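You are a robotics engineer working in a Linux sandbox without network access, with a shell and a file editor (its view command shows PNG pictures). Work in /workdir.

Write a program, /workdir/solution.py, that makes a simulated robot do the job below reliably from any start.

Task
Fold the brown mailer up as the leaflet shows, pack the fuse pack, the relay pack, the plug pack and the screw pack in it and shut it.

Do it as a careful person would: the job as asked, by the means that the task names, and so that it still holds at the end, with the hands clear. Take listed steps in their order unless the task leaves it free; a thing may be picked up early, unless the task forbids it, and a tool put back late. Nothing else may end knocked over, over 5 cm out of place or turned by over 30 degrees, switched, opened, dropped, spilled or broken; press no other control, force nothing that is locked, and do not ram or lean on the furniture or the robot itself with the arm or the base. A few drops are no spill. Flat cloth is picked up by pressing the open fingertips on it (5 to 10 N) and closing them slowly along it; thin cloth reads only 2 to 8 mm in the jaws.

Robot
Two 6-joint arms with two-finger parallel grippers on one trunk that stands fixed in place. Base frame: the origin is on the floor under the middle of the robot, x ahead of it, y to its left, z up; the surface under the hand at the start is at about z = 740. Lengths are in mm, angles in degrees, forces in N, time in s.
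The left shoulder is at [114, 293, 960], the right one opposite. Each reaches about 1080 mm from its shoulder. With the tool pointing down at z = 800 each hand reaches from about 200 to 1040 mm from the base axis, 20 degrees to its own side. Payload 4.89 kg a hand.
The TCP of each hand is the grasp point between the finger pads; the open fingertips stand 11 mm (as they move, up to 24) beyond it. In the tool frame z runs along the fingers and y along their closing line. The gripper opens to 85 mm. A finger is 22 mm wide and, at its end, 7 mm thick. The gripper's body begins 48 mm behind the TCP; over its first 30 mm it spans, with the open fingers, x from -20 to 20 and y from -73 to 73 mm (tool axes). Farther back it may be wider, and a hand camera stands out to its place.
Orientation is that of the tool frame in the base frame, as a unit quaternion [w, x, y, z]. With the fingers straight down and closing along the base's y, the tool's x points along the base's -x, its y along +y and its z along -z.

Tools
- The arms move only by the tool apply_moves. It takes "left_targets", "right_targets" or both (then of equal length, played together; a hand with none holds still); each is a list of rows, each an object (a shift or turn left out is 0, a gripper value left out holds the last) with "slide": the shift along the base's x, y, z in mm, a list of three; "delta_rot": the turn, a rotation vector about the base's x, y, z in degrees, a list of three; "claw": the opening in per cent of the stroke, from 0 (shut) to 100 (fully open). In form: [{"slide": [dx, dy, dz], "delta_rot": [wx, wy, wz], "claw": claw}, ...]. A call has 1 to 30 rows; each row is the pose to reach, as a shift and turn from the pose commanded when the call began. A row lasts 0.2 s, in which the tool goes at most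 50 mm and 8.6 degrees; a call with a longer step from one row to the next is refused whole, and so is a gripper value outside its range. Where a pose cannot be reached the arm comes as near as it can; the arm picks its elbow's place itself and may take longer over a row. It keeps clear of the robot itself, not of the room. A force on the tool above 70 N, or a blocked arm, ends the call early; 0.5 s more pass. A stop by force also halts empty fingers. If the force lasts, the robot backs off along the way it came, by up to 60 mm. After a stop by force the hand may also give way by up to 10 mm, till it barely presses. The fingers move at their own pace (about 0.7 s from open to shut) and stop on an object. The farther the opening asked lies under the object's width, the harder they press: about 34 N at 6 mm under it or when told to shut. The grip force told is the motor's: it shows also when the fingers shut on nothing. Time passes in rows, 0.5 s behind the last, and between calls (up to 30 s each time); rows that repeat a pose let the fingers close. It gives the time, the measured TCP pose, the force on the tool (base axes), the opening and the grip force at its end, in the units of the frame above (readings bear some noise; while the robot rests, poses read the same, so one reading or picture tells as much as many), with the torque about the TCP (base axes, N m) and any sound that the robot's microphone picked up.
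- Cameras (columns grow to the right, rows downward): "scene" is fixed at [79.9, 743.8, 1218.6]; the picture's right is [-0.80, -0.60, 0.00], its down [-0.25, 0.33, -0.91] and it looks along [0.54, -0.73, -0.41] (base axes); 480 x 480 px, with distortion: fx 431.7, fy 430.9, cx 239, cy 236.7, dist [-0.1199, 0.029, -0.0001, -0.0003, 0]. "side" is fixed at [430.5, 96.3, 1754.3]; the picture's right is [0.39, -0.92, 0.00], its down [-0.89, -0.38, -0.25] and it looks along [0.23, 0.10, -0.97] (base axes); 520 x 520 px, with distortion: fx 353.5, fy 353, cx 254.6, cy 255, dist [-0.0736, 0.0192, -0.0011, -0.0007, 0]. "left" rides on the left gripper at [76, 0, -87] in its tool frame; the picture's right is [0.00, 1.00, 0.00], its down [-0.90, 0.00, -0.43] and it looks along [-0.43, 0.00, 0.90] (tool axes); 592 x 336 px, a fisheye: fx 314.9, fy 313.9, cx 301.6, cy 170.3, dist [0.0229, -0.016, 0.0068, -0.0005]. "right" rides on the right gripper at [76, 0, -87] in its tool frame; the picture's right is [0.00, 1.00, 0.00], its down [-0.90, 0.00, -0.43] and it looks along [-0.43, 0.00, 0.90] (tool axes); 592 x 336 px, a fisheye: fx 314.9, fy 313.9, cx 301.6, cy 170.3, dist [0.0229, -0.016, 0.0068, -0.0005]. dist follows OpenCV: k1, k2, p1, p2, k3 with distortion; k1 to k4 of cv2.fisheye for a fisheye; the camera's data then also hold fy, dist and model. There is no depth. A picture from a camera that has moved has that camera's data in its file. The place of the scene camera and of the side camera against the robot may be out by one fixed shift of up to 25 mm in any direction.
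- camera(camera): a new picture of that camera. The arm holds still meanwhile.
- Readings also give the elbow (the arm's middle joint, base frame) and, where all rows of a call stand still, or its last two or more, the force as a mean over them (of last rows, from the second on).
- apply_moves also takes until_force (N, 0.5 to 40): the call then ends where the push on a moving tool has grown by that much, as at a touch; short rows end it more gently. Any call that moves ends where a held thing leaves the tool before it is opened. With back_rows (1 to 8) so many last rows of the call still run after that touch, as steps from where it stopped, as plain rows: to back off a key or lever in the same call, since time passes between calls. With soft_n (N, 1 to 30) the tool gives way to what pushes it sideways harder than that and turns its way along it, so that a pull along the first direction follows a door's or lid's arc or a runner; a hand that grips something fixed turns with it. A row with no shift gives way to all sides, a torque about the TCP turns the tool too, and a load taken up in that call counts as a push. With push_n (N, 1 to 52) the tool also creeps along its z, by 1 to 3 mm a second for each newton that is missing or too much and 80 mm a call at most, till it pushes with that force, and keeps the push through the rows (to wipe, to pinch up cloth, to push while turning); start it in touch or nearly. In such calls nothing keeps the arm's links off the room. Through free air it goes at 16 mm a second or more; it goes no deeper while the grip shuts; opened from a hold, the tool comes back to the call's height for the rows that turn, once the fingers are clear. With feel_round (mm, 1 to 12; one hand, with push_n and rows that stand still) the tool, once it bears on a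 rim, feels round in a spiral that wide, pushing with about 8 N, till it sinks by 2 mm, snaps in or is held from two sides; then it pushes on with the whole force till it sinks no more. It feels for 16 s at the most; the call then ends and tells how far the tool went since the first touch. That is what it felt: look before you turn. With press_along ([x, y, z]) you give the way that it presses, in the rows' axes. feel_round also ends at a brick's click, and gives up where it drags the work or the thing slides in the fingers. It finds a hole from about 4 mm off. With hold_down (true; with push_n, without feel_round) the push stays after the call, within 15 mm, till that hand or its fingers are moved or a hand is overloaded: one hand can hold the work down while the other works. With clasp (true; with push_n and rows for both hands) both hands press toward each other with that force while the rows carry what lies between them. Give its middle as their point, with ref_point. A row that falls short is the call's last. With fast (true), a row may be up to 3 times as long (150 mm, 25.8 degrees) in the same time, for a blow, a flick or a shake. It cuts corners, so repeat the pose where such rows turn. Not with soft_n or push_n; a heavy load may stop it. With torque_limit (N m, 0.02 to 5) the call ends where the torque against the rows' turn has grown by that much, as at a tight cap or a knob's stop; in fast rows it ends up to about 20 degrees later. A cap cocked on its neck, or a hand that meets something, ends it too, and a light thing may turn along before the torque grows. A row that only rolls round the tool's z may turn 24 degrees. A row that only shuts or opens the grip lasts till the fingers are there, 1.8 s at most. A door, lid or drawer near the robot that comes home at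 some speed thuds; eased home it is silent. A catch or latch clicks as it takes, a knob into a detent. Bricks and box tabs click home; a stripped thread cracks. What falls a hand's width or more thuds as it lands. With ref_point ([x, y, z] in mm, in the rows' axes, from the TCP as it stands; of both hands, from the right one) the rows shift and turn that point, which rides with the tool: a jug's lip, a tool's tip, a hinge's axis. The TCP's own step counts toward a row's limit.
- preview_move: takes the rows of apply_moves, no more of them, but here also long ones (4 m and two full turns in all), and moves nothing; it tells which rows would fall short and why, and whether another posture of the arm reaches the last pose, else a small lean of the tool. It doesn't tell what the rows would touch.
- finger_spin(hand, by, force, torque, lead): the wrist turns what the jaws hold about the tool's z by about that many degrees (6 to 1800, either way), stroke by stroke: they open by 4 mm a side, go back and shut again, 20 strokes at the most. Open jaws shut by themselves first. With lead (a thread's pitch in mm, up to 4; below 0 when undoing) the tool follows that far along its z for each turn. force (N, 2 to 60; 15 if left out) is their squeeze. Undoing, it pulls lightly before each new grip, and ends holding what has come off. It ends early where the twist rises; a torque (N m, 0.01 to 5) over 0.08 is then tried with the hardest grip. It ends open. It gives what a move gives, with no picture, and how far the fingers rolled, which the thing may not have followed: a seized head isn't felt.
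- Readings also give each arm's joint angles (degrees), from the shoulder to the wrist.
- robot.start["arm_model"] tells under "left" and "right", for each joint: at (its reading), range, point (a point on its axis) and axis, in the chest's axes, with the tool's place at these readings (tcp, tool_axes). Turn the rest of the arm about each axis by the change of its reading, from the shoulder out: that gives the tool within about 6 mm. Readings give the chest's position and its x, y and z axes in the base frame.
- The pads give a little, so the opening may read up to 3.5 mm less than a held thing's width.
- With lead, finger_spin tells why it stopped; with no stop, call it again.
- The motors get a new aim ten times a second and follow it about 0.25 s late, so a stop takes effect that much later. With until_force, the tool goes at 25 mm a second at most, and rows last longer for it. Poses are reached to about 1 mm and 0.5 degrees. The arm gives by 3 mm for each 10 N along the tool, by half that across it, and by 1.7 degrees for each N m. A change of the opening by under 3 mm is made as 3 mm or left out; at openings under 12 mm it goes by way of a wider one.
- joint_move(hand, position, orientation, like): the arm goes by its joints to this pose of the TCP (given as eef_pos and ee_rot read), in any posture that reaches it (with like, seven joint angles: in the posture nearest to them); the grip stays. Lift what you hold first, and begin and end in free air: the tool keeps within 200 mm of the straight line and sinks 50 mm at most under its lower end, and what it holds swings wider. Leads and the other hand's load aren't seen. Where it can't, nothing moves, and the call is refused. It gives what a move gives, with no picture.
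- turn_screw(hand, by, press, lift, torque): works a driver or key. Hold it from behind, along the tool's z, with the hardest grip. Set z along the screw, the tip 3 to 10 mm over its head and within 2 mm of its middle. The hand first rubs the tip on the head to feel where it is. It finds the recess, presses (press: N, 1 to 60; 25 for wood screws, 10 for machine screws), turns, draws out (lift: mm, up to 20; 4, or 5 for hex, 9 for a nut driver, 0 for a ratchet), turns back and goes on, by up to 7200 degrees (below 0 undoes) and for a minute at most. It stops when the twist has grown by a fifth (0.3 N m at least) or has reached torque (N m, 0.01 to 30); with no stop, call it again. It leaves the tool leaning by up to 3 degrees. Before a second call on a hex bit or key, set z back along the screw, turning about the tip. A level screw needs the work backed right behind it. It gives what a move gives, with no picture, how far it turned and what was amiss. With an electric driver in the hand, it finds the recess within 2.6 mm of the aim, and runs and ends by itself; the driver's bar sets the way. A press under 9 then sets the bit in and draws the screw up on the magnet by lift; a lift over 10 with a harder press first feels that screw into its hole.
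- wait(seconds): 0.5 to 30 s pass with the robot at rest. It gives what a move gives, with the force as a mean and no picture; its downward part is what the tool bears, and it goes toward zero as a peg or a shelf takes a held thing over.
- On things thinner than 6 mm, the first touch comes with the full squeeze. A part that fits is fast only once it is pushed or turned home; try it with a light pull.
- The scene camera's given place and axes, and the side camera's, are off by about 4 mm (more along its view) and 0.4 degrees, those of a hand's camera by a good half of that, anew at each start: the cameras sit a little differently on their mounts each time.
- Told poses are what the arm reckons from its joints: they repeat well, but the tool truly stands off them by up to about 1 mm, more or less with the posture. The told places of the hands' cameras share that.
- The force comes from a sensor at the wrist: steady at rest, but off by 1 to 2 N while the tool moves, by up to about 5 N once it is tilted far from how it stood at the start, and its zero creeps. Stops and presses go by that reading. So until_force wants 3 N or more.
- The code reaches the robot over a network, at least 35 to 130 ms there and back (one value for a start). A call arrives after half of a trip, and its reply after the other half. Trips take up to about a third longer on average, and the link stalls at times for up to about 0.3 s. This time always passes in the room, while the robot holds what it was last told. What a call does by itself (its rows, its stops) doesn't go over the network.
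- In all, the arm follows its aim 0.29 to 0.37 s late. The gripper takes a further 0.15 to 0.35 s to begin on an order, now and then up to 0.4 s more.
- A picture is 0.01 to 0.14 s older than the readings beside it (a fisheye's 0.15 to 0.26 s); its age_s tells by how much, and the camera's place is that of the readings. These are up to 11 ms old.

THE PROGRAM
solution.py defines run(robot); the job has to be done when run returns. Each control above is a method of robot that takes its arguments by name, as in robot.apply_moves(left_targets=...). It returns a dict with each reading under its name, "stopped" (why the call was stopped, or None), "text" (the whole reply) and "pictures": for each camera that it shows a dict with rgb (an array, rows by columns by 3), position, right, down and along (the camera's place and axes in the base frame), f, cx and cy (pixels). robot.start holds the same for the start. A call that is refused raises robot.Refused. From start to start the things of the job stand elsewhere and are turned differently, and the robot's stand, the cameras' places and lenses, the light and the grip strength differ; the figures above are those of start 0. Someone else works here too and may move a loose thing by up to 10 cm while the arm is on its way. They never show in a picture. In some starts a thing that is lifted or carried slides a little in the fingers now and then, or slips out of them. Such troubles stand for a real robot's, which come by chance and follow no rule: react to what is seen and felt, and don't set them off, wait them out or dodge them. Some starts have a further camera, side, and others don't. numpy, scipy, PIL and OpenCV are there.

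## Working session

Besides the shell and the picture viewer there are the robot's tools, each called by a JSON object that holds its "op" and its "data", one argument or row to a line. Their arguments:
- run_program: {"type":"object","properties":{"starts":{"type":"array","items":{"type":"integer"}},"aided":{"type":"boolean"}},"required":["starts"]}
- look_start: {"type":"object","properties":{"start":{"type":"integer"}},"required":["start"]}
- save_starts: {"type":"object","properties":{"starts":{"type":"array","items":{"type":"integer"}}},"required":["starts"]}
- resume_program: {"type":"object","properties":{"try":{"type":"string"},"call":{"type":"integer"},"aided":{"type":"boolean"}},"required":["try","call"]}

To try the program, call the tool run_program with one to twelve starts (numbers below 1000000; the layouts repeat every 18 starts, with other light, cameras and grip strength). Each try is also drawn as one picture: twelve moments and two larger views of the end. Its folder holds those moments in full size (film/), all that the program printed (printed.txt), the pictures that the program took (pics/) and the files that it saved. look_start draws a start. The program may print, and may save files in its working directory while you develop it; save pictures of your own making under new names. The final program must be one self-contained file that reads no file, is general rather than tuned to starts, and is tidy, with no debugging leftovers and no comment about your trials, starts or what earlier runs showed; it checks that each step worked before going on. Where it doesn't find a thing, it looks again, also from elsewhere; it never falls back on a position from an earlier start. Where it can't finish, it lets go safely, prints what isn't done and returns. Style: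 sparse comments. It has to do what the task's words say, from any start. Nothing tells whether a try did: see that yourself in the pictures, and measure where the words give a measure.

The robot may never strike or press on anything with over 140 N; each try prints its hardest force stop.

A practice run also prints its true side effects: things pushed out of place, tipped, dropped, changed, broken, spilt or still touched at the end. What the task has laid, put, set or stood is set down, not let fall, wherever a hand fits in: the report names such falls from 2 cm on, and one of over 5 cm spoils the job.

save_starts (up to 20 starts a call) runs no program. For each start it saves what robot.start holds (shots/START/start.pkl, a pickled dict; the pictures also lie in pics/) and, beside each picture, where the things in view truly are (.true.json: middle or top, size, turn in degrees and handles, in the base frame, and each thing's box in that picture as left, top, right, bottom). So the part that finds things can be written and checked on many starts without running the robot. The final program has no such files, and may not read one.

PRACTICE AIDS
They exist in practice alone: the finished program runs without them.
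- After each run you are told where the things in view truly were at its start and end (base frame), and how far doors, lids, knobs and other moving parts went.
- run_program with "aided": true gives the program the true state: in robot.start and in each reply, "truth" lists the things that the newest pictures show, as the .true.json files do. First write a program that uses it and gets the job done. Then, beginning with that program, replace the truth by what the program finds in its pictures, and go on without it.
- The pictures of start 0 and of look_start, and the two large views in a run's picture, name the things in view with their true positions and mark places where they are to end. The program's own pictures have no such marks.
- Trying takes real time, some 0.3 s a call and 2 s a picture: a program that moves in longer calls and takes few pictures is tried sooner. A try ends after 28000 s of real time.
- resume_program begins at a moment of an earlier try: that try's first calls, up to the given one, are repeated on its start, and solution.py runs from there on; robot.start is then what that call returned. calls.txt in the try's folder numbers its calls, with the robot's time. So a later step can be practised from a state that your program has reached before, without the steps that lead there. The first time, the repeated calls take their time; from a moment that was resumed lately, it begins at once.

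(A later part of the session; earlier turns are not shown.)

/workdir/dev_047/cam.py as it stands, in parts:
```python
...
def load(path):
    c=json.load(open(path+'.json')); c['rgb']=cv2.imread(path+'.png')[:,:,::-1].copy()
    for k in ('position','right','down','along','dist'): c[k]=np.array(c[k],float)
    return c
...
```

```bash
cd /workdir && python3 - <<'EOF'
import glob, json, numpy as np
for d in ['runs/068_start118']:
    for f in sorted(glob.glob(d + '/pics/*.json')):
        if '/000_' in f or 'true' in f: continue
        c = json.load(open(f)); p = np.array(c['position']); a = np.array(c['along'])
        print(f[-14:-5], p.round(), round(float(np.degrees(np.arccos(-a[2])))), end=' | ')
EOF
```

```text
/003_left [ 461.  250. 1249.] 20 | 004_right [ 460. -249. 1251.] 20 | /008_left [ 712.  239. 1208.] 13 | 009_right [ 711. -238. 1208.] 14 | /013_left [ 672.  282. 1126.] 36 | 014_right [ 671. -281. 1127.] 35 | 024_right [ 641. -155.  954.] 38 | 027_right [ 642. -155.  868.] 38 | 040_right [ 533. -284.  953.] 39 | 044_right [ 534. -284.  867.] 39 | /057_left [560. 257. 920.] 26 | 058_right [721.  20. 918.] 28 | /073_left [ 511.  165. 1086.] 25 | 074_right [ 510. -175. 1085.] 26 | /077_left [ 511.  165. 1086.] 25 | 078_right [ 510. -175. 1085.] 26 | /082_left [ 637.  247. 1062.] 9 | 083_right [ 637. -257. 1063.] 9 | /087_left [ 571.  230. 1022.] 37 | 088_right [ 570. -239. 1022.] 38 | 111_right [ 542. -239. 1004.] 33 | 123_right [ 554. -241. 1004.] 33 | 144_right [ 553. -241. 1003.] 33 | 159_right [ 557. -240. 1003.] 33 | /166_left [ 535.  207. 1004.] 33 | /180_left [ 535.  208. 1004.] 33 | /186_left [ 536.  207. 1004.] 33 | /197_left [ 535.  207. 1004.] 33 | /218_left [ 534.  207. 1004.] 33 | 225_right [ 558. -240. 1004.] 33 | 236_right [ 557. -241. 1004.]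 33 | 258_right [ 559. -240. 1004.] 33 | /263_left [ 535.  206. 1003.] 34 | /269_left [525. 490. 952.] 39 | /272_left [525. 490. 866.] 39 | 279_right [ 560. -240. 1004.] 33 | /285_left [449.   5. 936.] 38 | /289_left [ 534.  206. 1003.] 33 | /292_left [646. 392. 954.] 38 | /295_left [645. 392. 868.] 38 | 302_right [ 560. -240. 1004.] 33 | /309_left [448.   6. 935.] 39 | /312_left [ 535.  207. 1003.] 33 | 315_right [ 423. -329.  954.] 39 | 318_right [ 422. -328.  867.] 39 | /325_left [ 536.  208. 1003.] 34 | 332_right [452. -51. 936.] 38 | 335_right [ 561. -239. 1004.] 33 | 338_right [ 642. -331.  954.] 38 | 341_right [ 642. -329.  868.] 38 | /348_left [ 535.  206. 1004.] 33 | 355_right [452. -50. 937.] 39 | 358_right [ 560. -240. 1004.] 33 | /361_left [ 535.  206. 1004.] 33 | 366_right [ 560. -240. 1005.] 33 | 374_right [ 558.  -27. 1167.] 8 | 377_right [ 560. -241. 1005.] 33 | /384_left [ 536.  206. 1005.] 33 | /392_left [ 560.   -5. 1165.] 8 | /395_left [ 539.  207. 1003.] 33 | /405_left [ 562.   -6. 1165.] 8 | /408_left [ 540.  207. 1004.] 33 | /420_left [ 564.   -5. 1166.] 8 | /423_left [526. 317. 867.] 65 | /426_left [ 541.  207. 1004.] 33 | 431_right [ 564. -240. 1004.] 33 | 
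```

```bash
cd /workdir && python3 - <<'EOF'
import glob, json, numpy as np
for d in sorted(glob.glob('runs/06[78]_*')):
    s = []
    for f in sorted(glob.glob(d + '/pics/*.json')):
        if '/000_' in f or 'true' in f: continue
        c = json.load(open(f)); p = np.array(c['position']); a = np.array(c['along'])
        z = p[2] - 740; tilt = np.degrees(np.arccos(-a[2]))
        k = abs(tilt - 38.5) < 2
        if k and 205 < z < 222: t = 'h'
        elif k and 118 < z < 140: t = 'g'
        elif k and 188 < z < 203: t = 'B'
        elif z > 450: t = 'S'
        else: t = '.'
        s.append(t)
    s = ''.join(s)
    print(d[5:], s.count('B'), s)
EOF
```

```text
067_start108 4 SSSS..hghg.......................hg.B.hg.B.hg.B.hg.B..............
067_start109 4 SSSS..hghghg.......................hg.B.hg.B.hg.B.hghg.B..............
067_start110 4 SSSS..hghghg...................................hg.B.hg.B.hgSSSS..hg.B.hg.B..............
067_start111 4 SSSS..hgSSSS..hg.......................hg.B.hg.B.hg.B.hg.B..............
067_start112 4 SSSS..hghgSSSS..hg.......................hg.B.hg.B.hg.B.hg.B..............
067_start113 4 SSSS..hghg.......................hg.B.hg.B.hg.B.hg.B..............
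067_start114 4 SSSS..hghg...........................hg.B.hgSSSS..hg.B.hg.B.hg.B..............
067_start115 4 SSSS..hghgSSSS..hg.......................hg.B.hg.B.hg.B.hg.B..............
067_start116 4 SSSS..hghg.......................hg.B.hg.B.hg.B.hg.B..............
068_start117 4 SSSS..hghghg.......................hg.B.hg.B.hg.B.hg.B..............
068_start118 4 SSSS..hghg.......................hg.B.hg.B.hg.B.hg.B..............
068_start119 4 SSSS..hghghg.......................hg.B.hg.B.hg.B.hg.B..............
068_start120 4 SSSS..hghghg...............................hg.B.hg.B.hg.B.hg.B..............
068_start121 4 SSSS..hghg.......................hg.B.hg.B.hg.B.hg.B..............
068_start122 4 SSSS..hghg.......................hg.B.hg.B.hg.B.hg.B..............
068_start123 4 SSSS..hghghg.......................hg.B.hg.B.hg.B.hg.B..............
068_start124 4 SSSS..hghg...........................hg.B.hg.B.hg.B.hg.B..............
068_start125 4 SSSS..hghg...........................hg.B.hg.B.hg.B.hg.B..............
```

```bash
cd /workdir && python3 - <<'EOF'
import glob, json, numpy as np
from PIL import Image, ImageDraw
W,H=296,168
rows=[]
for d in ['runs/067_start110','runs/067_start111','runs/067_start112','runs/067_start115']:
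    fs=[f for f in sorted(glob.glob(d + '/pics/*.json')) if '/000_' not in f and 'true' not in f]
    zs=[json.load(open(f))['position'][2]-740 for f in fs]
    k=[i for i,z in enumerate(zs) if z>450 and i>5][0]
    sel=[fs[i] for i in (k-2,k-1,k,k+1,k+6,k+7)]
    rows.append(sel)
    n0=int(fs[k-1].split('/')[-1][:3]); n1=int(fs[k].split('/')[-1][:3])
    print(d, [l.strip() for l in open(d+'/calls.txt')][n0-1:n1])
im=Image.new('RGB',(W*6,H*len(rows)))
for j,r in enumerate(rows):
    for i,f in enumerate(r):
        t=Image.open(f[:-4]+'png').resize((W,H)); ImageDraw.Draw(t).text((2,2),f[9:-5],fill='yellow'); im.paste(t,(i*W,j*H))
im.save('dev/b.png')
EOF
```

```text
runs/067_start110 ['404 708.1 s apply_moves', '405 709.2 s wait', '406 709.2 s camera', '407 712.0 s apply_moves', '408 714.5 s apply_moves', '409 716.1 s apply_moves']
runs/067_start111 ['27 36.3 s camera', '28 39.0 s apply_moves', '29 40.1 s wait', '30 40.1 s camera', '31 40.2 s camera', '32 44.7 s apply_moves']
runs/067_start112 ['43 58.3 s camera', '44 58.3 s camera', '45 62.9 s apply_moves', '46 64.0 s wait', '47 64.0 s camera', '48 64.1 s camera']
runs/067_start115 ['43 59.5 s camera', '44 59.6 s camera', '45 64.2 s apply_moves', '46 65.4 s wait', '47 65.5 s camera', '48 65.6 s camera']
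```

View /workdir/dev/b.png

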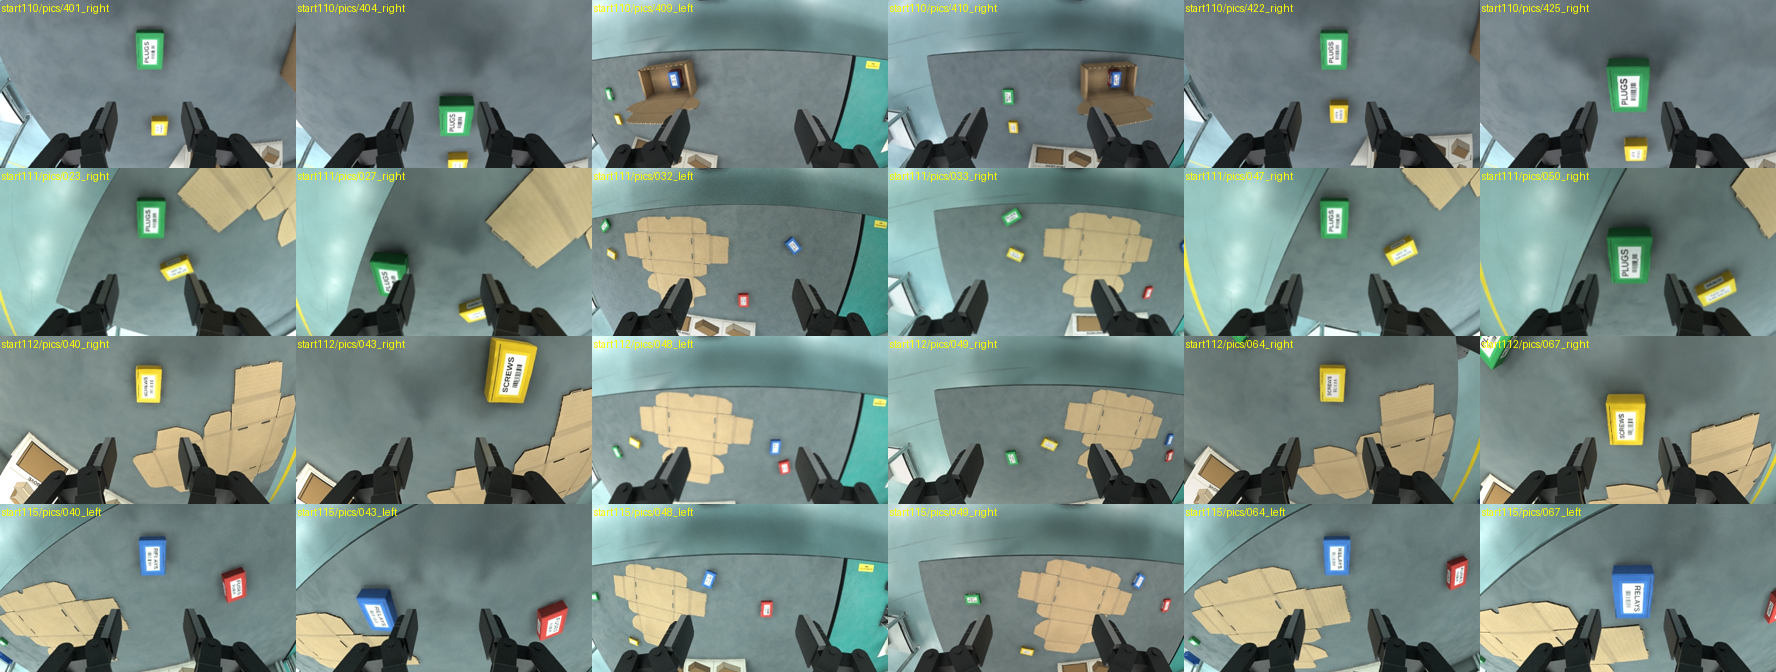

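```bash
cd /workdir && cat > dev/seq.py <<'EOF'
import glob, json, sys, numpy as np
for d in sorted(sum((glob.glob(f'/workdir/runs/{r}_*') for r in sys.argv[1:]), [])):
    s = []
    for f in sorted(glob.glob(d + '/pics/*.json')):
        if '/000_' in f or 'true' in f: continue
        c = json.load(open(f)); p = np.array(c['position']); a = np.array(c['along'])
        z = p[2] - 740; tilt = np.degrees(np.arccos(-a[2]))
        k = abs(tilt - 38.5) < 2
        if k and 205 < z < 222: t = 'h'
        elif k and 118 < z < 140: t = 'g'
        elif k and 188 < z < 203: t = 'B'
        elif z > 450: t = 'S'
        else: t = '.'
        s.append(t)
    s = ''.join(s)
    print(d.split('/')[-1], s.count('B'), s)
EOF
python3 dev/seq.py 061 062; grep -c SLIP runs/0[56]*/log.txt | grep -v ':0'
```

```text
061_start54 4 SSSS..hghg.......................hg.B.hg.B.hg.B.hg.B..............
061_start55 4 SSSS..hghghg.......................hg.B.hg.B.hg.B.hg.B..............
061_start56 4 SSSS..hghghg...........................hg.B.hg.B.hg.B.hg.B..............
061_start57 6 SSSS..hg.......................hg.B.hg.B.hg.B.hgB.hg.B.hghhg.B..............
061_start58 4 SSSS..hghg.......................hg.B.hg.B.hg.B.hg.B..............
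061_start59 4 SSSS..hghg.......................hg.B.hg.B.hg.B.hg.B..............
062_start60 4 SSSS..hghgSSSS.............................hg.B.hg.B.hg.B.hg.B..............
062_start61 4 SSSS..hghg.......................hg.B.hg.B.hg.B.hg.B..............
062_start62 4 SSSS..hghg...........................hg.B.hg.B.hg.B.hg.B..............
062_start63 4 SSSS..hghghg.......................hg.B.hg.B.hg.B.hg.B..............
062_start64 4 SSSS..hghg..............................hg.B.hg.B.hg.B.hg.B..............
062_start65 4 SSSS..hghghg.......................hg.B.hg.B.hg.B.hg.B..............
062_start66 4 SSSS..hghghg...........................hg.B.hgSSSS..hg.B.hg.B.hg.B..............
062_start67 4 SSSS..hghg.......................hg.B.hg.B.hg.B.hg.B..............
062_start68 4 SSSS..hghg.......................hg.B.hg.B.hg.B.hg.B..............
062_start69 4 SSSS..hghghg.......................hg.B.hg.B.hg.B.hg.B..............
062_start70 4 SSSS..hghg...........................hg.B.hg.B.hg.B.hg.B..............
062_start71 4 SSSS..hghg...........................hg.B.hg.B.hg.B.hg.B..............
runs/056_start19/log.txt:4
runs/057_start19/log.txt:4
runs/058_start36/log.txt:1
runs/058_start38/log.txt:1
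runs/060_start36/log.txt:2
runs/063_start55/log.txt:1
runs/065_start82/log.txt:1
runs/066_start74/log.txt:1
```

{"op": "run_program", "data": {
  "starts": [1001,2376,5558,10011,23457,48893,77778,123460,345679,500004,765433,999999]
}}

```text
start 1001: the program ran to its end; ended at 828 s after 435 calls; force stops 0; side effects: none; picture: runs/069_start1001/film.png
truly, at the start (base frame, mm): brown mailer middle [496.0, -71.0, 741.0], turned -98.0 degrees; fuse pack middle [501.0, 215.0, 748.0], turned 23.0 degrees; brown mailer inside top [500.0, -72.0, 743.0], turned -98.0 degrees; relay pack middle [730.0, 155.0, 748.0], turned -130.0 degrees; plug pack middle [553.0, -350.0, 748.0], turned 0.0 degrees; screw pack middle [736.0, -233.0, 748.0], turned -122.0 degrees; brown mailer left inner wall middle [523.0, 115.0, 741.0], turned to 0.0 degrees (shut 90.0, open 0.0); brown mailer left wall top middle [518.0, 83.0, 741.0], turned to 0.0 degrees (shut 90.0, open 0.0); brown mailer left back ear middle [594.0, 29.0, 741.0], turned to 0.0 degrees (shut 90.0, open 0.0); brown mailer left outer wall middle [514.0, 50.0, 741.0], turned to -0.0 degrees (shut 90.0, open 0.0); brown mailer right inner wall middle [469.0, -258.0, 741.0], turned to 0.0 degrees (shut 90.0, open 0.0); brown mailer right back ear middle [561.0, -196.0, 741.0], turned to 0.0 degrees (shut 90.0, open 0.0); brown mailer left lid wing middle [675.0, 7.0, 741.0], turned to 0.0 degrees (shut 90.0, open 0.0); brown mailer right wall top middle [474.0, -226.0, 741.0], turned to 0.0 degrees (shut 90.0, open 0.0); brown mailer right lid wing middle [646.0, -198.0, 741.0], turned to 0.0 degrees (shut 90.0, open 0.0); brown mailer left front ear middle [431.0, 53.0, 741.0], turned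 to -0.0 degrees (shut 90.0, open 0.0)
truly, at the end (base frame, mm): brown mailer middle [605.0, -13.0, 741.0], turned -86.0 degrees; fuse pack middle [603.0, 15.0, 751.0], turned 4.0 degrees; brown mailer inside top [609.0, -13.0, 743.0], turned -86.0 degrees; relay pack middle [604.0, 15.0, 768.0], turned -176.0 degrees; plug pack middle [609.0, -42.0, 751.0], turned 3.0 degrees; screw pack middle [609.0, -42.0, 768.0], turned -176.0 degrees; brown mailer right wall top middle [611.0, -103.0, 800.0], turned to 93.0 degrees (shut 90.0, open 0.0); brown mailer right front ear middle [581.0, -105.0, 770.0], turned to 89.5 degrees (shut 90.0, open 0.0); brown mailer right outer wall middle [612.0, -106.0, 771.0], turned to 89.5 degrees (shut 90.0, open 0.0); brown mailer left wall top middle [599.0, 77.0, 800.0], turned to 93.3 degrees (shut 90.0, open 0.0); brown mailer right lid wing middle [611.0, -95.0, 777.0], turned to 88.9 degrees (shut 90.0, open 0.0); brown mailer right inner wall middle [611.0, -99.0, 771.0], turned to 86.3 degrees (shut 90.0, open 0.0); brown mailer right back ear middle [641.0, -101.0, 769.0], turned to 89.5 degrees (shut 90.0, open 0.0); brown mailer left outer wall middle [599.0, 80.0, 771.0], turned to 89.5 degrees (shut 90.0, open 0.0); brown mailer left front ear middle [569.0, 75.0, 770.0], turned to 89.5 degrees (shut 90.0, open 0.0); brown mailer left inner wall middle [600.0, 73.0, 771.0], turned to 86.0 degrees (shut 90.0, open 0.0)
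truly, parts that move: brown mailer left inner wall turns from 90 (shut) to 0 (open) degrees: 0 at the start, -0.1 to 109.4 on the way, 86 at the end; brown mailer left wall top turns from 90 (shut) to 0 (open) degrees: 0 at the start, -0.8 to 99.3 on the way, 93.3 at the end; brown mailer left back ear turns from 90 (shut) to 0 (open) degrees: 0 at the start, -75.9 to 145.2 on the way, 89.5 at the end; brown mailer left outer wall turns from 90 (shut) to 0 (open) degrees: -0 at the start, -0 to 90.5 on the way, 89.5 at the end; brown mailer right inner wall turns from 90 (shut) to 0 (open) degrees: 0 at the start, 0 to 103.8 on the way, 86.3 at the end; brown mailer right back ear turns from 90 (shut) to 0 (open) degrees: 0 at the start, -75.9 to 144.4 on the way, 89.5 at the end; brown mailer left lid wing turns from 90 (shut) to 0 (open) degrees: 0 at the start, 0 to 155.2 on the way, 91.7 at the end; brown mailer right wall top turns from 90 (shut) to 0 (open) degrees: 0 at the start, 0 to 99.3 on the way, 93 at the end
The mailer is folded, packed and shut.

start 2376: the program ran to its end; ended at 746 s after 401 calls; force stops 0; side effects: none; picture: runs/069_start2376/film.png
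truly, at the start (base frame, mm): brown mailer middle [673.0, 165.0, 741.0], turned -158.0 degrees; fuse pack middle [730.0, 402.0, 748.0], turned -20.0 degrees; brown mailer inside top [675.0, 161.0, 743.0], turned -158.0 degrees; relay pack middle [647.0, 435.0, 748.0], turned 19.0 degrees; plug pack middle [577.0, -141.0, 748.0], turned -113.0 degrees; screw pack middle [529.0, -40.0, 748.0], turned 171.0 degrees; brown mailer right lid wing middle [640.0, -28.0, 741.0], turned to 0.0 degrees (shut 90.0, open 0.0); brown mailer right back ear middle [599.0, 46.0, 741.0], turned to 0.0 degrees (shut 90.0, open 0.0); brown mailer right inner wall middle [499.0, 94.0, 741.0], turned to 0.0 degrees (shut 90.0, open 0.0); brown mailer right wall top middle [529.0, 106.0, 741.0], turned to 0.0 degrees (shut 90.0, open 0.0); brown mailer right outer wall middle [559.0, 118.0, 741.0], turned to -0.0 degrees (shut 90.0, open 0.0); brown mailer lid middle [736.0, 11.0, 741.0], turned to -0.0 degrees (shut 90.0, open 0.0); brown mailer tuck flap middle [765.0, -61.0, 741.0], turned to -0.0 degrees (shut 90.0, open 0.0); brown mailer back wall middle [705.0, 87.0, 741.0], turned to -0.0 degrees (shut 90.0, open 0.0); brown mailer front wall middle [642.0, 242.0, 741.0], turned to 0.0 degrees (shut 90.0, open 0.0); brown mailer right front ear middle [537.0, 198.0, 741.0], turned to -0.0 degrees (shut 90.0, open 0.0)
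truly, at the end (base frame, mm): brown mailer middle [610.0, 4.0, 741.0], turned -88.0 degrees; fuse pack middle [610.0, 30.0, 751.0], turned 2.0 degrees; brown mailer inside top [614.0, 4.0, 743.0], turned -88.0 degrees; relay pack middle [610.0, 32.0, 768.0], turned 2.0 degrees; plug pack middle [612.0, -25.0, 751.0], turned -178.0 degrees; screw pack middle [611.0, -26.0, 768.0], turned -178.0 degrees; brown mailer left wall top middle [607.0, 94.0, 800.0], turned to 93.5 degrees (shut 90.0, open 0.0); brown mailer right wall top middle [614.0, -87.0, 800.0], turned to 93.0 degrees (shut 90.0, open 0.0); brown mailer left outer wall middle [607.0, 97.0, 771.0], turned to 89.5 degrees (shut 90.0, open 0.0); brown mailer left front ear middle [576.0, 92.0, 770.0], turned to 89.5 degrees (shut 90.0, open 0.0); brown mailer left lid wing middle [608.0, 85.0, 778.0], turned to 90.7 degrees (shut 90.0, open 0.0); brown mailer left inner wall middle [607.0, 90.0, 771.0], turned to 85.8 degrees (shut 90.0, open 0.0); brown mailer right front ear middle [583.0, -88.0, 770.0], turned to 89.5 degrees (shut 90.0, open 0.0); brown mailer right outer wall middle [614.0, -90.0, 771.0], turned to 89.5 degrees (shut 90.0, open 0.0); brown mailer left back ear middle [637.0, 95.0, 769.0], turned to 89.5 degrees (shut 90.0, open 0.0); brown mailer right lid wing middle [614.0, -79.0, 778.0], turned to 89.6 degrees (shut 90.0, open 0.0)
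truly, parts that move: brown mailer right lid wing turns from 90 (shut) to 0 (open) degrees: 0 at the start, -0.2 to 152.5 on the way, 89.6 at the end; brown mailer right back ear turns from 90 (shut) to 0 (open) degrees: 0 at the start, -75.7 to 141.8 on the way, 89.5 at the end; brown mailer right inner wall turns from 90 (shut) to 0 (open) degrees: 0 at the start, 0 to 110.1 on the way, 86.3 at the end; brown mailer right wall top turns from 90 (shut) to 0 (open) degrees: 0 at the start, 0 to 99 on the way, 93 at the end; brown mailer right outer wall turns from 90 (shut) to 0 (open) degrees: -0 at the start, -0 to 90.5 on the way, 89.5 at the end; brown mailer lid turns from 90 (shut) to 0 (open) degrees: -0 at the start, -2.7 to 90.3 on the way, 90.3 at the end; brown mailer tuck flap turns from 90 (shut) to 0 (open) degrees: -0 at the start, -0.2 to 122.3 on the way, 89.3 at the end; brown mailer back wall turns from 90 (shut) to 0 (open) degrees: -0 at the start, -0 to 161.6 on the way, 91.1 at the end
The mailer is folded, packed and shut.

start 5558: the program ran to its end; ended at 765 s after 412 calls; force stops 0; side effects: none; picture: runs/069_start5558/film.png
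truly, at the start (base frame, mm): brown mailer middle [595.0, -6.0, 741.0], turned -69.0 degrees; fuse pack middle [473.0, 277.0, 748.0], turned 43.0 degrees; brown mailer inside top [598.0, -4.0, 743.0], turned -69.0 degrees; relay pack middle [524.0, 370.0, 748.0], turned 46.0 degrees; plug pack middle [467.0, -149.0, 748.0], turned -80.0 degrees; screw pack middle [638.0, -314.0, 748.0], turned -15.0 degrees; brown mailer left inner wall middle [528.0, 170.0, 741.0], turned to 0.0 degrees (shut 90.0, open 0.0); brown mailer left back ear middle [631.0, 130.0, 741.0], turned to 0.0 degrees (shut 90.0, open 0.0); brown mailer left wall top middle [540.0, 140.0, 741.0], turned to 0.0 degrees (shut 90.0, open 0.0); brown mailer right inner wall middle [661.0, -182.0, 741.0], turned to 0.0 degrees (shut 90.0, open 0.0); brown mailer left lid wing middle [713.0, 150.0, 741.0], turned to 0.0 degrees (shut 90.0, open 0.0); brown mailer left outer wall middle [551.0, 109.0, 741.0], turned to -0.0 degrees (shut 90.0, open 0.0); brown mailer right wall top middle [650.0, -151.0, 741.0], turned to 0.0 degrees (shut 90.0, open 0.0); brown mailer right outer wall middle [638.0, -121.0, 741.0], turned to -0.0 degrees (shut 90.0, open 0.0); brown mailer right front ear middle [558.0, -141.0, 741.0], turned to -0.0 degrees (shut 90.0, open 0.0); brown mailer right back ear middle [712.0, -83.0, 741.0], turned to 0.0 degrees (shut 90.0, open 0.0)
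truly, at the end (base frame, mm): brown mailer middle [548.0, -14.0, 741.0], turned -87.0 degrees; fuse pack middle [547.0, 14.0, 751.0], turned 3.0 degrees; brown mailer inside top [552.0, -14.0, 743.0], turned -87.0 degrees; relay pack middle [547.0, 15.0, 768.0], turned 3.0 degrees; plug pack middle [551.0, -42.0, 751.0], turned 3.0 degrees; screw pack middle [551.0, -43.0, 768.0], turned 3.0 degrees; brown mailer right wall top middle [553.0, -104.0, 800.0], turned to 93.3 degrees (shut 90.0, open 0.0); brown mailer right outer wall middle [553.0, -108.0, 771.0], turned to 89.5 degrees (shut 90.0, open 0.0); brown mailer right front ear middle [522.0, -106.0, 770.0], turned to 89.5 degrees (shut 90.0, open 0.0); brown mailer right lid wing middle [553.0, -96.0, 778.0], turned to 90.6 degrees (shut 90.0, open 0.0); brown mailer right inner wall middle [553.0, -100.0, 771.0], turned to 86.0 degrees (shut 90.0, open 0.0); brown mailer right back ear middle [582.0, -102.0, 769.0], turned to 89.5 degrees (shut 90.0, open 0.0); brown mailer left wall top middle [543.0, 76.0, 800.0], turned to 93.0 degrees (shut 90.0, open 0.0); brown mailer left outer wall middle [543.0, 79.0, 771.0], turned to 89.5 degrees (shut 90.0, open 0.0); brown mailer left back ear middle [573.0, 77.0, 769.0], turned to 89.5 degrees (shut 90.0, open 0.0); brown mailer left lid wing middle [544.0, 68.0, 778.0], turned to 90.5 degrees (shut 90.0, open 0.0)
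truly, parts that move: brown mailer left inner wall turns from 90 (shut) to 0 (open) degrees: 0 at the start, 0 to 109.5 on the way, 86.3 at the end; brown mailer left back ear turns from 90 (shut) to 0 (open) degrees: 0 at the start, -76.1 to 144.4 on the way, 89.5 at the end; brown mailer left wall top turns from 90 (shut) to 0 (open) degrees: 0 at the start, -0.8 to 98.6 on the way, 93 at the end; brown mailer right inner wall turns from 90 (shut) to 0 (open) degrees: 0 at the start, 0 to 99.7 on the way, 86 at the end; brown mailer left lid wing turns from 90 (shut) to 0 (open) degrees: 0 at the start, 0 to 153.6 on the way, 90.5 at the end; brown mailer left outer wall turns from 90 (shut) to 0 (open) degrees: -0 at the start, -0 to 90.5 on the way, 89.5 at the end; brown mailer right wall top turns from 90 (shut) to 0 (open) degrees: 0 at the start, 0 to 99.2 on the way, 93.3 at the end; brown mailer right outer wall turns from 90 (shut) to 0 (open) degrees: -0 at the start, -0 to 90.5 on the way, 89.5 at the end
The mailer is folded, packed and shut.

start 10011: the program ran to its end; ended at 718 s after 368 calls; force stops 0; side effects: none; picture: runs/069_start10011/film.png
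truly, at the start (base frame, mm): brown mailer middle [625.0, -15.0, 741.0], turned -94.0 degrees; fuse pack middle [843.0, 255.0, 748.0], turned -179.0 degrees; brown mailer inside top [629.0, -15.0, 743.0], turned -94.0 degrees; relay pack middle [616.0, 426.0, 748.0], turned -138.0 degrees; plug pack middle [555.0, -277.0, 748.0], turned 125.0 degrees; screw pack middle [650.0, -330.0, 748.0], turned -116.0 degrees; brown mailer right inner wall middle [613.0, -203.0, 741.0], turned to 0.0 degrees (shut 90.0, open 0.0); brown mailer left inner wall middle [637.0, 173.0, 741.0], turned to 0.0 degrees (shut 90.0, open 0.0); brown mailer right wall top middle [615.0, -170.0, 741.0], turned to 0.0 degrees (shut 90.0, open 0.0); brown mailer left wall top middle [635.0, 141.0, 741.0], turned to 0.0 degrees (shut 90.0, open 0.0); brown mailer right outer wall middle [617.0, -138.0, 741.0], turned to -0.0 degrees (shut 90.0, open 0.0); brown mailer right back ear middle [700.0, -133.0, 741.0], turned to 0.0 degrees (shut 90.0, open 0.0); brown mailer left outer wall middle [633.0, 108.0, 741.0], turned to -0.0 degrees (shut 90.0, open 0.0); brown mailer right front ear middle [536.0, -123.0, 741.0], turned to -0.0 degrees (shut 90.0, open 0.0); brown mailer left back ear middle [714.0, 93.0, 741.0], turned to 0.0 degrees (shut 90.0, open 0.0); brown mailer right lid wing middle [784.0, -129.0, 741.0], turned to 0.0 degrees (shut 90.0, open 0.0)
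truly, at the end (base frame, mm): brown mailer middle [626.0, -8.0, 741.0], turned -86.0 degrees; fuse pack middle [625.0, 21.0, 751.0], turned -176.0 degrees; brown mailer inside top [630.0, -8.0, 743.0], turned -86.0 degrees; relay pack middle [626.0, 20.0, 768.0], turned -176.0 degrees; plug pack middle [629.0, -37.0, 751.0], turned -176.0 degrees; screw pack middle [630.0, -37.0, 768.0], turned -176.0 degrees; brown mailer right wall top middle [633.0, -98.0, 800.0], turned to 93.7 degrees (shut 90.0, open 0.0); brown mailer left wall top middle [620.0, 82.0, 800.0], turned to 93.1 degrees (shut 90.0, open 0.0); brown mailer right front ear middle [602.0, -100.0, 770.0], turned to 89.5 degrees (shut 90.0, open 0.0); brown mailer right outer wall middle [633.0, -102.0, 771.0], turned to 89.5 degrees (shut 90.0, open 0.0); brown mailer right lid wing middle [632.0, -90.0, 778.0], turned to 91.0 degrees (shut 90.0, open 0.0); brown mailer right inner wall middle [633.0, -94.0, 771.0], turned to 85.6 degrees (shut 90.0, open 0.0); brown mailer left outer wall middle [619.0, 85.0, 771.0], turned to 89.5 degrees (shut 90.0, open 0.0); brown mailer left front ear middle [589.0, 79.0, 770.0], turned to 89.5 degrees (shut 90.0, open 0.0); brown mailer left lid wing middle [620.0, 73.0, 778.0], turned to 90.3 degrees (shut 90.0, open 0.0); brown mailer right back ear middle [663.0, -96.0, 769.0], turned to 89.5 degrees (shut 90.0, open 0.0)
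truly, parts that move: brown mailer right inner wall turns from 90 (shut) to 0 (open) degrees: 0 at the start, 0 to 100.3 on the way, 85.6 at the end; brown mailer left inner wall turns from 90 (shut) to 0 (open) degrees: 0 at the start, -0.1 to 110.7 on the way, 86.2 at the end; brown mailer right wall top turns from 90 (shut) to 0 (open) degrees: 0 at the start, 0 to 99.3 on the way, 93.7 at the end; brown mailer left wall top turns from 90 (shut) to 0 (open) degrees: 0 at the start, -0.9 to 99.3 on the way, 93.1 at the end; brown mailer right outer wall turns from 90 (shut) to 0 (open) degrees: -0 at the start, -0 to 90.4 on the way, 89.5 at the end; brown mailer right back ear turns from 90 (shut) to 0 (open) degrees: 0 at the start, -75.8 to 145.5 on the way, 89.5 at the end; brown mailer left outer wall turns from 90 (shut) to 0 (open) degrees: -0 at the start, -0 to 90.5 on the way, 89.5 at the end; brown mailer right front ear turns from 90 (shut) to 0 (open) degrees: -0 at the start, -70.1 to 143.6 on the way, 89.5 at the end
The mailer is folded, packed and shut.

start 23457: the program ran to its end; ended at 704 s after 377 calls; force stops 0; side effects: none; picture: runs/069_start23457/film.png
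truly, at the start (base frame, mm): brown mailer middle [625.0, -15.0, 741.0], turned -94.0 degrees; fuse pack middle [843.0, 255.0, 748.0], turned -179.0 degrees; brown mailer inside top [629.0, -15.0, 743.0], turned -94.0 degrees; relay pack middle [616.0, 426.0, 748.0], turned -138.0 degrees; plug pack middle [555.0, -277.0, 748.0], turned 125.0 degrees; screw pack middle [650.0, -330.0, 748.0], turned -116.0 degrees; brown mailer right inner wall middle [613.0, -203.0, 741.0], turned to 0.0 degrees (shut 90.0, open 0.0); brown mailer right wall top middle [615.0, -170.0, 741.0], turned to 0.0 degrees (shut 90.0, open 0.0); brown mailer right outer wall middle [617.0, -138.0, 741.0], turned to -0.0 degrees (shut 90.0, open 0.0); brown mailer right front ear middle [536.0, -123.0, 741.0], turned to -0.0 degrees (shut 90.0, open 0.0); brown mailer right back ear middle [700.0, -133.0, 741.0], turned to 0.0 degrees (shut 90.0, open 0.0); brown mailer left inner wall middle [637.0, 173.0, 741.0], turned to 0.0 degrees (shut 90.0, open 0.0); brown mailer front wall middle [542.0, -10.0, 741.0], turned to 0.0 degrees (shut 90.0, open 0.0); brown mailer right lid wing middle [784.0, -129.0, 741.0], turned to 0.0 degrees (shut 90.0, open 0.0); brown mailer left wall top middle [635.0, 141.0, 741.0], turned to 0.0 degrees (shut 90.0, open 0.0); brown mailer back wall middle [709.0, -20.0, 741.0], turned to -0.0 degrees (shut 90.0, open 0.0)
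truly, at the end (base frame, mm): brown mailer middle [627.0, -8.0, 741.0], turned -86.0 degrees; fuse pack middle [626.0, 21.0, 751.0], turned -176.0 degrees; brown mailer inside top [631.0, -8.0, 743.0], turned -86.0 degrees; relay pack middle [625.0, 21.0, 768.0], turned -175.0 degrees; screw pack middle [630.0, -36.0, 768.0], turned -175.0 degrees; brown mailer right wall top middle [634.0, -98.0, 800.0], turned to 93.8 degrees (shut 90.0, open 0.0); brown mailer left wall top middle [620.0, 82.0, 800.0], turned to 93.4 degrees (shut 90.0, open 0.0); brown mailer right front ear middle [604.0, -100.0, 770.0], turned to 89.5 degrees (shut 90.0, open 0.0); brown mailer right outer wall middle [634.0, -101.0, 771.0], turned to 89.5 degrees (shut 90.0, open 0.0); brown mailer right lid wing middle [634.0, -90.0, 778.0], turned to 89.5 degrees (shut 90.0, open 0.0); brown mailer right inner wall middle [634.0, -94.0, 771.0], turned to 85.4 degrees (shut 90.0, open 0.0); brown mailer left outer wall middle [620.0, 85.0, 771.0], turned to 89.5 degrees (shut 90.0, open 0.0); brown mailer left front ear middle [590.0, 80.0, 770.0], turned to 89.5 degrees (shut 90.0, open 0.0); brown mailer left lid wing middle [621.0, 74.0, 778.0], turned to 88.9 degrees (shut 90.0, open 0.0); brown mailer left inner wall middle [621.0, 78.0, 771.0], turned to 85.9 degrees (shut 90.0, open 0.0); brown mailer right back ear middle [664.0, -95.0, 769.0], turned to 89.5 degrees (shut 90.0, open 0.0)
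truly, parts that move: brown mailer right inner wall turns from 90 (shut) to 0 (open) degrees: 0 at the start, 0 to 109.4 on the way, 85.4 at the end; brown mailer right wall top turns from 90 (shut) to 0 (open) degrees: 0 at the start, 0 to 98.8 on the way, 93.8 at the end; brown mailer right outer wall turns from 90 (shut) to 0 (open) degrees: -0 at the start, -0 to 90.4 on the way, 89.5 at the end; brown mailer right front ear turns from 90 (shut) to 0 (open) degrees: -0 at the start, -70.9 to 141.6 on the way, 89.5 at the end; brown mailer right back ear turns from 90 (shut) to 0 (open) degrees: 0 at the start, -76.6 to 140.1 on the way, 89.5 at the end; brown mailer left inner wall turns from 90 (shut) to 0 (open) degrees: 0 at the start, -0.1 to 110.6 on the way, 85.9 at the end; brown mailer front wall turns from 90 (shut) to 0 (open) degrees: 0 at the start, 0 to 158.7 on the way, 89.2 at the end; brown mailer right lid wing turns from 90 (shut) to 0 (open) degrees: 0 at the start, 0 to 152.1 on the way, 89.5 at the end
The mailer is folded, packed and shut.

start 48893: the program ran to its end; ended at 787 s after 409 calls; force stops 0; side effects: none; picture: runs/069_start48893/film.png
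truly, at the start (base frame, mm): brown mailer middle [555.0, 29.0, 741.0], turned -102.0 degrees; fuse pack middle [754.0, 226.0, 748.0], turned 51.0 degrees; brown mailer inside top [559.0, 28.0, 743.0], turned -102.0 degrees; relay pack middle [556.0, 334.0, 748.0], turned 33.0 degrees; plug pack middle [646.0, -271.0, 748.0], turned -40.0 degrees; screw pack middle [726.0, -318.0, 748.0], turned 177.0 degrees; brown mailer left inner wall middle [595.0, 213.0, 741.0], turned to 0.0 degrees (shut 90.0, open 0.0); brown mailer left wall top middle [588.0, 181.0, 741.0], turned to 0.0 degrees (shut 90.0, open 0.0); brown mailer left outer wall middle [581.0, 149.0, 741.0], turned to -0.0 degrees (shut 90.0, open 0.0); brown mailer left front ear middle [499.0, 157.0, 741.0], turned to -0.0 degrees (shut 90.0, open 0.0); brown mailer right lid wing middle [695.0, -108.0, 741.0], turned to 0.0 degrees (shut 90.0, open 0.0); brown mailer right back ear middle [611.0, -100.0, 741.0], turned to 0.0 degrees (shut 90.0, open 0.0); brown mailer left back ear middle [659.0, 122.0, 741.0], turned to 0.0 degrees (shut 90.0, open 0.0); brown mailer right inner wall middle [515.0, -155.0, 741.0], turned to 0.0 degrees (shut 90.0, open 0.0); brown mailer right wall top middle [522.0, -124.0, 741.0], turned to 0.0 degrees (shut 90.0, open 0.0); brown mailer right outer wall middle [529.0, -91.0, 741.0], turned to -0.0 degrees (shut 90.0, open 0.0)
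truly, at the end (base frame, mm): brown mailer middle [584.0, 0.0, 741.0], turned -86.0 degrees; fuse pack middle [583.0, 29.0, 751.0], turned 4.0 degrees; brown mailer inside top [588.0, 0.0, 743.0], turned -86.0 degrees; relay pack middle [583.0, 29.0, 768.0], turned 4.0 degrees; plug pack middle [587.0, -28.0, 751.0], turned 4.0 degrees; screw pack middle [588.0, -28.0, 768.0], turned -176.0 degrees; brown mailer left wall top middle [578.0, 90.0, 800.0], turned to 93.7 degrees (shut 90.0, open 0.0); brown mailer right wall top middle [591.0, -90.0, 800.0], turned to 93.5 degrees (shut 90.0, open 0.0); brown mailer left outer wall middle [578.0, 93.0, 771.0], turned to 89.5 degrees (shut 90.0, open 0.0); brown mailer right outer wall middle [591.0, -93.0, 771.0], turned to 89.5 degrees (shut 90.0, open 0.0); brown mailer right front ear middle [560.0, -92.0, 770.0], turned to 89.5 degrees (shut 90.0, open 0.0); brown mailer left front ear middle [547.0, 88.0, 770.0], turned to 89.5 degrees (shut 90.0, open 0.0); brown mailer left back ear middle [608.0, 92.0, 769.0], turned to 89.5 degrees (shut 90.0, open 0.0); brown mailer left lid wing middle [579.0, 81.0, 777.0], turned to 91.4 degrees (shut 90.0, open 0.0); brown mailer left inner wall middle [578.0, 86.0, 771.0], turned to 85.6 degrees (shut 90.0, open 0.0); brown mailer right lid wing middle [591.0, -81.0, 777.0], turned to 91.2 degrees (shut 90.0, open 0.0)
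truly, parts that move: brown mailer left inner wall turns from 90 (shut) to 0 (open) degrees: 0 at the start, 0 to 104.9 on the way, 85.6 at the end; brown mailer left wall top turns from 90 (shut) to 0 (open) degrees: 0 at the start, -0.8 to 99 on the way, 93.7 at the end; brown mailer left outer wall turns from 90 (shut) to 0 (open) degrees: -0 at the start, -0.1 to 90.5 on the way, 89.5 at the end; brown mailer left front ear turns from 90 (shut) to 0 (open) degrees: -0 at the start, -72.7 to 142.1 on the way, 89.5 at the end; brown mailer right lid wing turns from 90 (shut) to 0 (open) degrees: 0 at the start, 0 to 154.9 on the way, 91.2 at the end; brown mailer right back ear turns from 90 (shut) to 0 (open) degrees: 0 at the start, -76.2 to 143.7 on the way, 89.5 at the end; brown mailer left back ear turns from 90 (shut) to 0 (open) degrees: 0 at the start, -76.2 to 146 on the way, 89.5 at the end; brown mailer right inner wall turns from 90 (shut) to 0 (open) degrees: 0 at the start, 0 to 110.8 on the way, 85.7 at the end
The mailer is folded, packed and shut.

start 77778: the program ran to its end; ended at 769 s after 402 calls; force stops 0; side effects: none; picture: runs/069_start77778/film.png
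truly, at the start (base frame, mm): brown mailer middle [673.0, 165.0, 741.0], turned -158.0 degrees; fuse pack middle [730.0, 402.0, 748.0], turned -20.0 degrees; brown mailer inside top [675.0, 161.0, 743.0], turned -158.0 degrees; relay pack middle [647.0, 435.0, 748.0], turned 19.0 degrees; plug pack middle [577.0, -141.0, 748.0], turned -113.0 degrees; screw pack middle [529.0, -40.0, 748.0], turned 171.0 degrees; brown mailer right lid wing middle [640.0, -28.0, 741.0], turned to 0.0 degrees (shut 90.0, open 0.0); brown mailer front wall middle [642.0, 242.0, 741.0], turned to 0.0 degrees (shut 90.0, open 0.0); brown mailer right back ear middle [599.0, 46.0, 741.0], turned to 0.0 degrees (shut 90.0, open 0.0); brown mailer right front ear middle [537.0, 198.0, 741.0], turned to -0.0 degrees (shut 90.0, open 0.0); brown mailer right inner wall middle [499.0, 94.0, 741.0], turned to 0.0 degrees (shut 90.0, open 0.0); brown mailer right wall top middle [529.0, 106.0, 741.0], turned to 0.0 degrees (shut 90.0, open 0.0); brown mailer right outer wall middle [559.0, 118.0, 741.0], turned to -0.0 degrees (shut 90.0, open 0.0); brown mailer left front ear middle [748.0, 284.0, 741.0], turned to -0.0 degrees (shut 90.0, open 0.0); brown mailer lid middle [736.0, 11.0, 741.0], turned to -0.0 degrees (shut 90.0, open 0.0); brown mailer back wall middle [705.0, 87.0, 741.0], turned to -0.0 degrees (shut 90.0, open 0.0)
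truly, at the end (base frame, mm): brown mailer middle [612.0, 2.0, 741.0], turned -86.0 degrees; fuse pack middle [611.0, 31.0, 751.0], turned 4.0 degrees; brown mailer inside top [616.0, 3.0, 743.0], turned -86.0 degrees; relay pack middle [611.0, 31.0, 768.0], turned 4.0 degrees; plug pack middle [615.0, -26.0, 751.0], turned -176.0 degrees; screw pack middle [614.0, -26.0, 768.0], turned -176.0 degrees; brown mailer left wall top middle [606.0, 92.0, 800.0], turned to 93.6 degrees (shut 90.0, open 0.0); brown mailer right wall top middle [618.0, -88.0, 800.0], turned to 93.2 degrees (shut 90.0, open 0.0); brown mailer left outer wall middle [606.0, 96.0, 771.0], turned to 89.5 degrees (shut 90.0, open 0.0); brown mailer left front ear middle [576.0, 90.0, 770.0], turned to 89.5 degrees (shut 90.0, open 0.0); brown mailer right front ear middle [588.0, -90.0, 770.0], turned to 89.5 degrees (shut 90.0, open 0.0); brown mailer left lid wing middle [607.0, 84.0, 778.0], turned to 90.3 degrees (shut 90.0, open 0.0); brown mailer left inner wall middle [606.0, 89.0, 771.0], turned to 85.7 degrees (shut 90.0, open 0.0); brown mailer right outer wall middle [618.0, -91.0, 771.0], turned to 89.5 degrees (shut 90.0, open 0.0); brown mailer left back ear middle [636.0, 94.0, 769.0], turned to 89.5 degrees (shut 90.0, open 0.0); brown mailer right lid wing middle [618.0, -80.0, 778.0], turned to 89.2 degrees (shut 90.0, open 0.0)
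truly, parts that move: brown mailer right lid wing turns from 90 (shut) to 0 (open) degrees: 0 at the start, 0 to 151.4 on the way, 89.2 at the end; brown mailer front wall turns from 90 (shut) to 0 (open) degrees: 0 at the start, 0 to 159.1 on the way, 89.3 at the end; brown mailer right back ear turns from 90 (shut) to 0 (open) degrees: 0 at the start, -75.6 to 144.1 on the way, 89.5 at the end; brown mailer right front ear turns from 90 (shut) to 0 (open) degrees: -0 at the start, -72.3 to 143.4 on the way, 89.5 at the end; brown mailer right inner wall turns from 90 (shut) to 0 (open) degrees: 0 at the start, 0 to 110.6 on the way, 86.1 at the end; brown mailer right wall top turns from 90 (shut) to 0 (open) degrees: 0 at the start, 0 to 99.4 on the way, 93.2 at the end; brown mailer right outer wall turns from 90 (shut) to 0 (open) degrees: -0 at the start, -0 to 90.5 on the way, 89.5 at the end; brown mailer left front ear turns from 90 (shut) to 0 (open) degrees: -0 at the start, -72.3 to 143.5 on the way, 89.5 at the end
The mailer is folded, packed and shut.

start 123460: the program ran to its end; ended at 761 s after 397 calls; force stops 0; side effects: none; picture: runs/069_start123460/film.png
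truly, at the start (base frame, mm): brown mailer middle [812.0, -57.0, 741.0], turned 74.0 degrees; fuse pack middle [550.0, 203.0, 748.0], turned 59.0 degrees; brown mailer inside top [808.0, -55.0, 743.0], turned 74.0 degrees; relay pack middle [824.0, 231.0, 748.0], turned 13.0 degrees; plug pack middle [594.0, -241.0, 748.0], turned 154.0 degrees; screw pack middle [628.0, -437.0, 748.0], turned -165.0 degrees; brown mailer right lid wing middle [681.0, 89.0, 741.0], turned to 0.0 degrees (shut 90.0, open 0.0); brown mailer tuck flap middle [578.0, 11.0, 741.0], turned to -0.0 degrees (shut 90.0, open 0.0); brown mailer left inner wall middle [760.0, -237.0, 741.0], turned to 0.0 degrees (shut 90.0, open 0.0); brown mailer lid middle [653.0, -10.0, 741.0], turned to -0.0 degrees (shut 90.0, open 0.0); brown mailer left wall top middle [769.0, -206.0, 741.0], turned to 0.0 degrees (shut 90.0, open 0.0); brown mailer left back ear middle [701.0, -143.0, 741.0], turned to 0.0 degrees (shut 90.0, open 0.0); brown mailer left lid wing middle [624.0, -110.0, 741.0], turned to 0.0 degrees (shut 90.0, open 0.0); brown mailer right back ear middle [765.0, 75.0, 741.0], turned to 0.0 degrees (shut 90.0, open 0.0); brown mailer left outer wall middle [778.0, -175.0, 741.0], turned to -0.0 degrees (shut 90.0, open 0.0)
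truly, at the end (base frame, mm): brown mailer middle [622.0, -15.0, 741.0], turned -86.0 degrees; fuse pack middle [621.0, 14.0, 751.0], turned 3.0 degrees; brown mailer inside top [626.0, -15.0, 743.0], turned -86.0 degrees; relay pack middle [621.0, 14.0, 768.0], turned 4.0 degrees; plug pack middle [626.0, -43.0, 751.0], turned -177.0 degrees; screw pack middle [626.0, -43.0, 768.0], turned -177.0 degrees; brown mailer right wall top middle [628.0, -105.0, 800.0], turned to 93.4 degrees (shut 90.0, open 0.0); brown mailer right front ear middle [597.0, -107.0, 770.0], turned to 89.5 degrees (shut 90.0, open 0.0); brown mailer right outer wall middle [628.0, -109.0, 771.0], turned to 89.5 degrees (shut 90.0, open 0.0); brown mailer left wall top middle [617.0, 75.0, 800.0], turned to 92.6 degrees (shut 90.0, open 0.0); brown mailer right lid wing middle [628.0, -97.0, 778.0], turned to 89.2 degrees (shut 90.0, open 0.0); brown mailer right inner wall middle [628.0, -101.0, 771.0], turned to 85.9 degrees (shut 90.0, open 0.0); brown mailer right back ear middle [658.0, -103.0, 769.0], turned to 89.5 degrees (shut 90.0, open 0.0); brown mailer left outer wall middle [617.0, 78.0, 771.0], turned to 89.5 degrees (shut 90.0, open 0.0); brown mailer left front ear middle [586.0, 73.0, 770.0], turned to 89.5 degrees (shut 90.0, open 0.0); brown mailer left lid wing middle [618.0, 67.0, 778.0], turned to 88.9 degrees (shut 90.0, open 0.0)
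truly, parts that move: brown mailer right lid wing turns from 90 (shut) to 0 (open) degrees: 0 at the start, -0.2 to 151.7 on the way, 89.2 at the end; brown mailer tuck flap turns from 90 (shut) to 0 (open) degrees: -0 at the start, -0.3 to 122.3 on the way, 89.6 at the end; brown mailer left inner wall turns from 90 (shut) to 0 (open) degrees: 0 at the start, 0 to 108.6 on the way, 86.7 at the end; brown mailer lid turns from 90 (shut) to 0 (open) degrees: -0 at the start, -2.3 to 90 on the way, 90 at the end; brown mailer left wall top turns from 90 (shut) to 0 (open) degrees: 0 at the start, -0.8 to 98.7 on the way, 92.6 at the end; brown mailer left back ear turns from 90 (shut) to 0 (open) degrees: 0 at the start, -76.1 to 142.6 on the way, 89.5 at the end; brown mailer left lid wing turns from 90 (shut) to 0 (open) degrees: 0 at the start, -0.2 to 150.6 on the way, 88.9 at the end; brown mailer right back ear turns from 90 (shut) to 0 (open) degrees: 0 at the start, -76.1 to 143.6 on the way, 89.5 at the end
The mailer is folded, packed and shut.

start 345679: the program ran to its end; ended at 749 s after 382 calls; force stops 0; side effects: none; picture: runs/069_start345679/film.png
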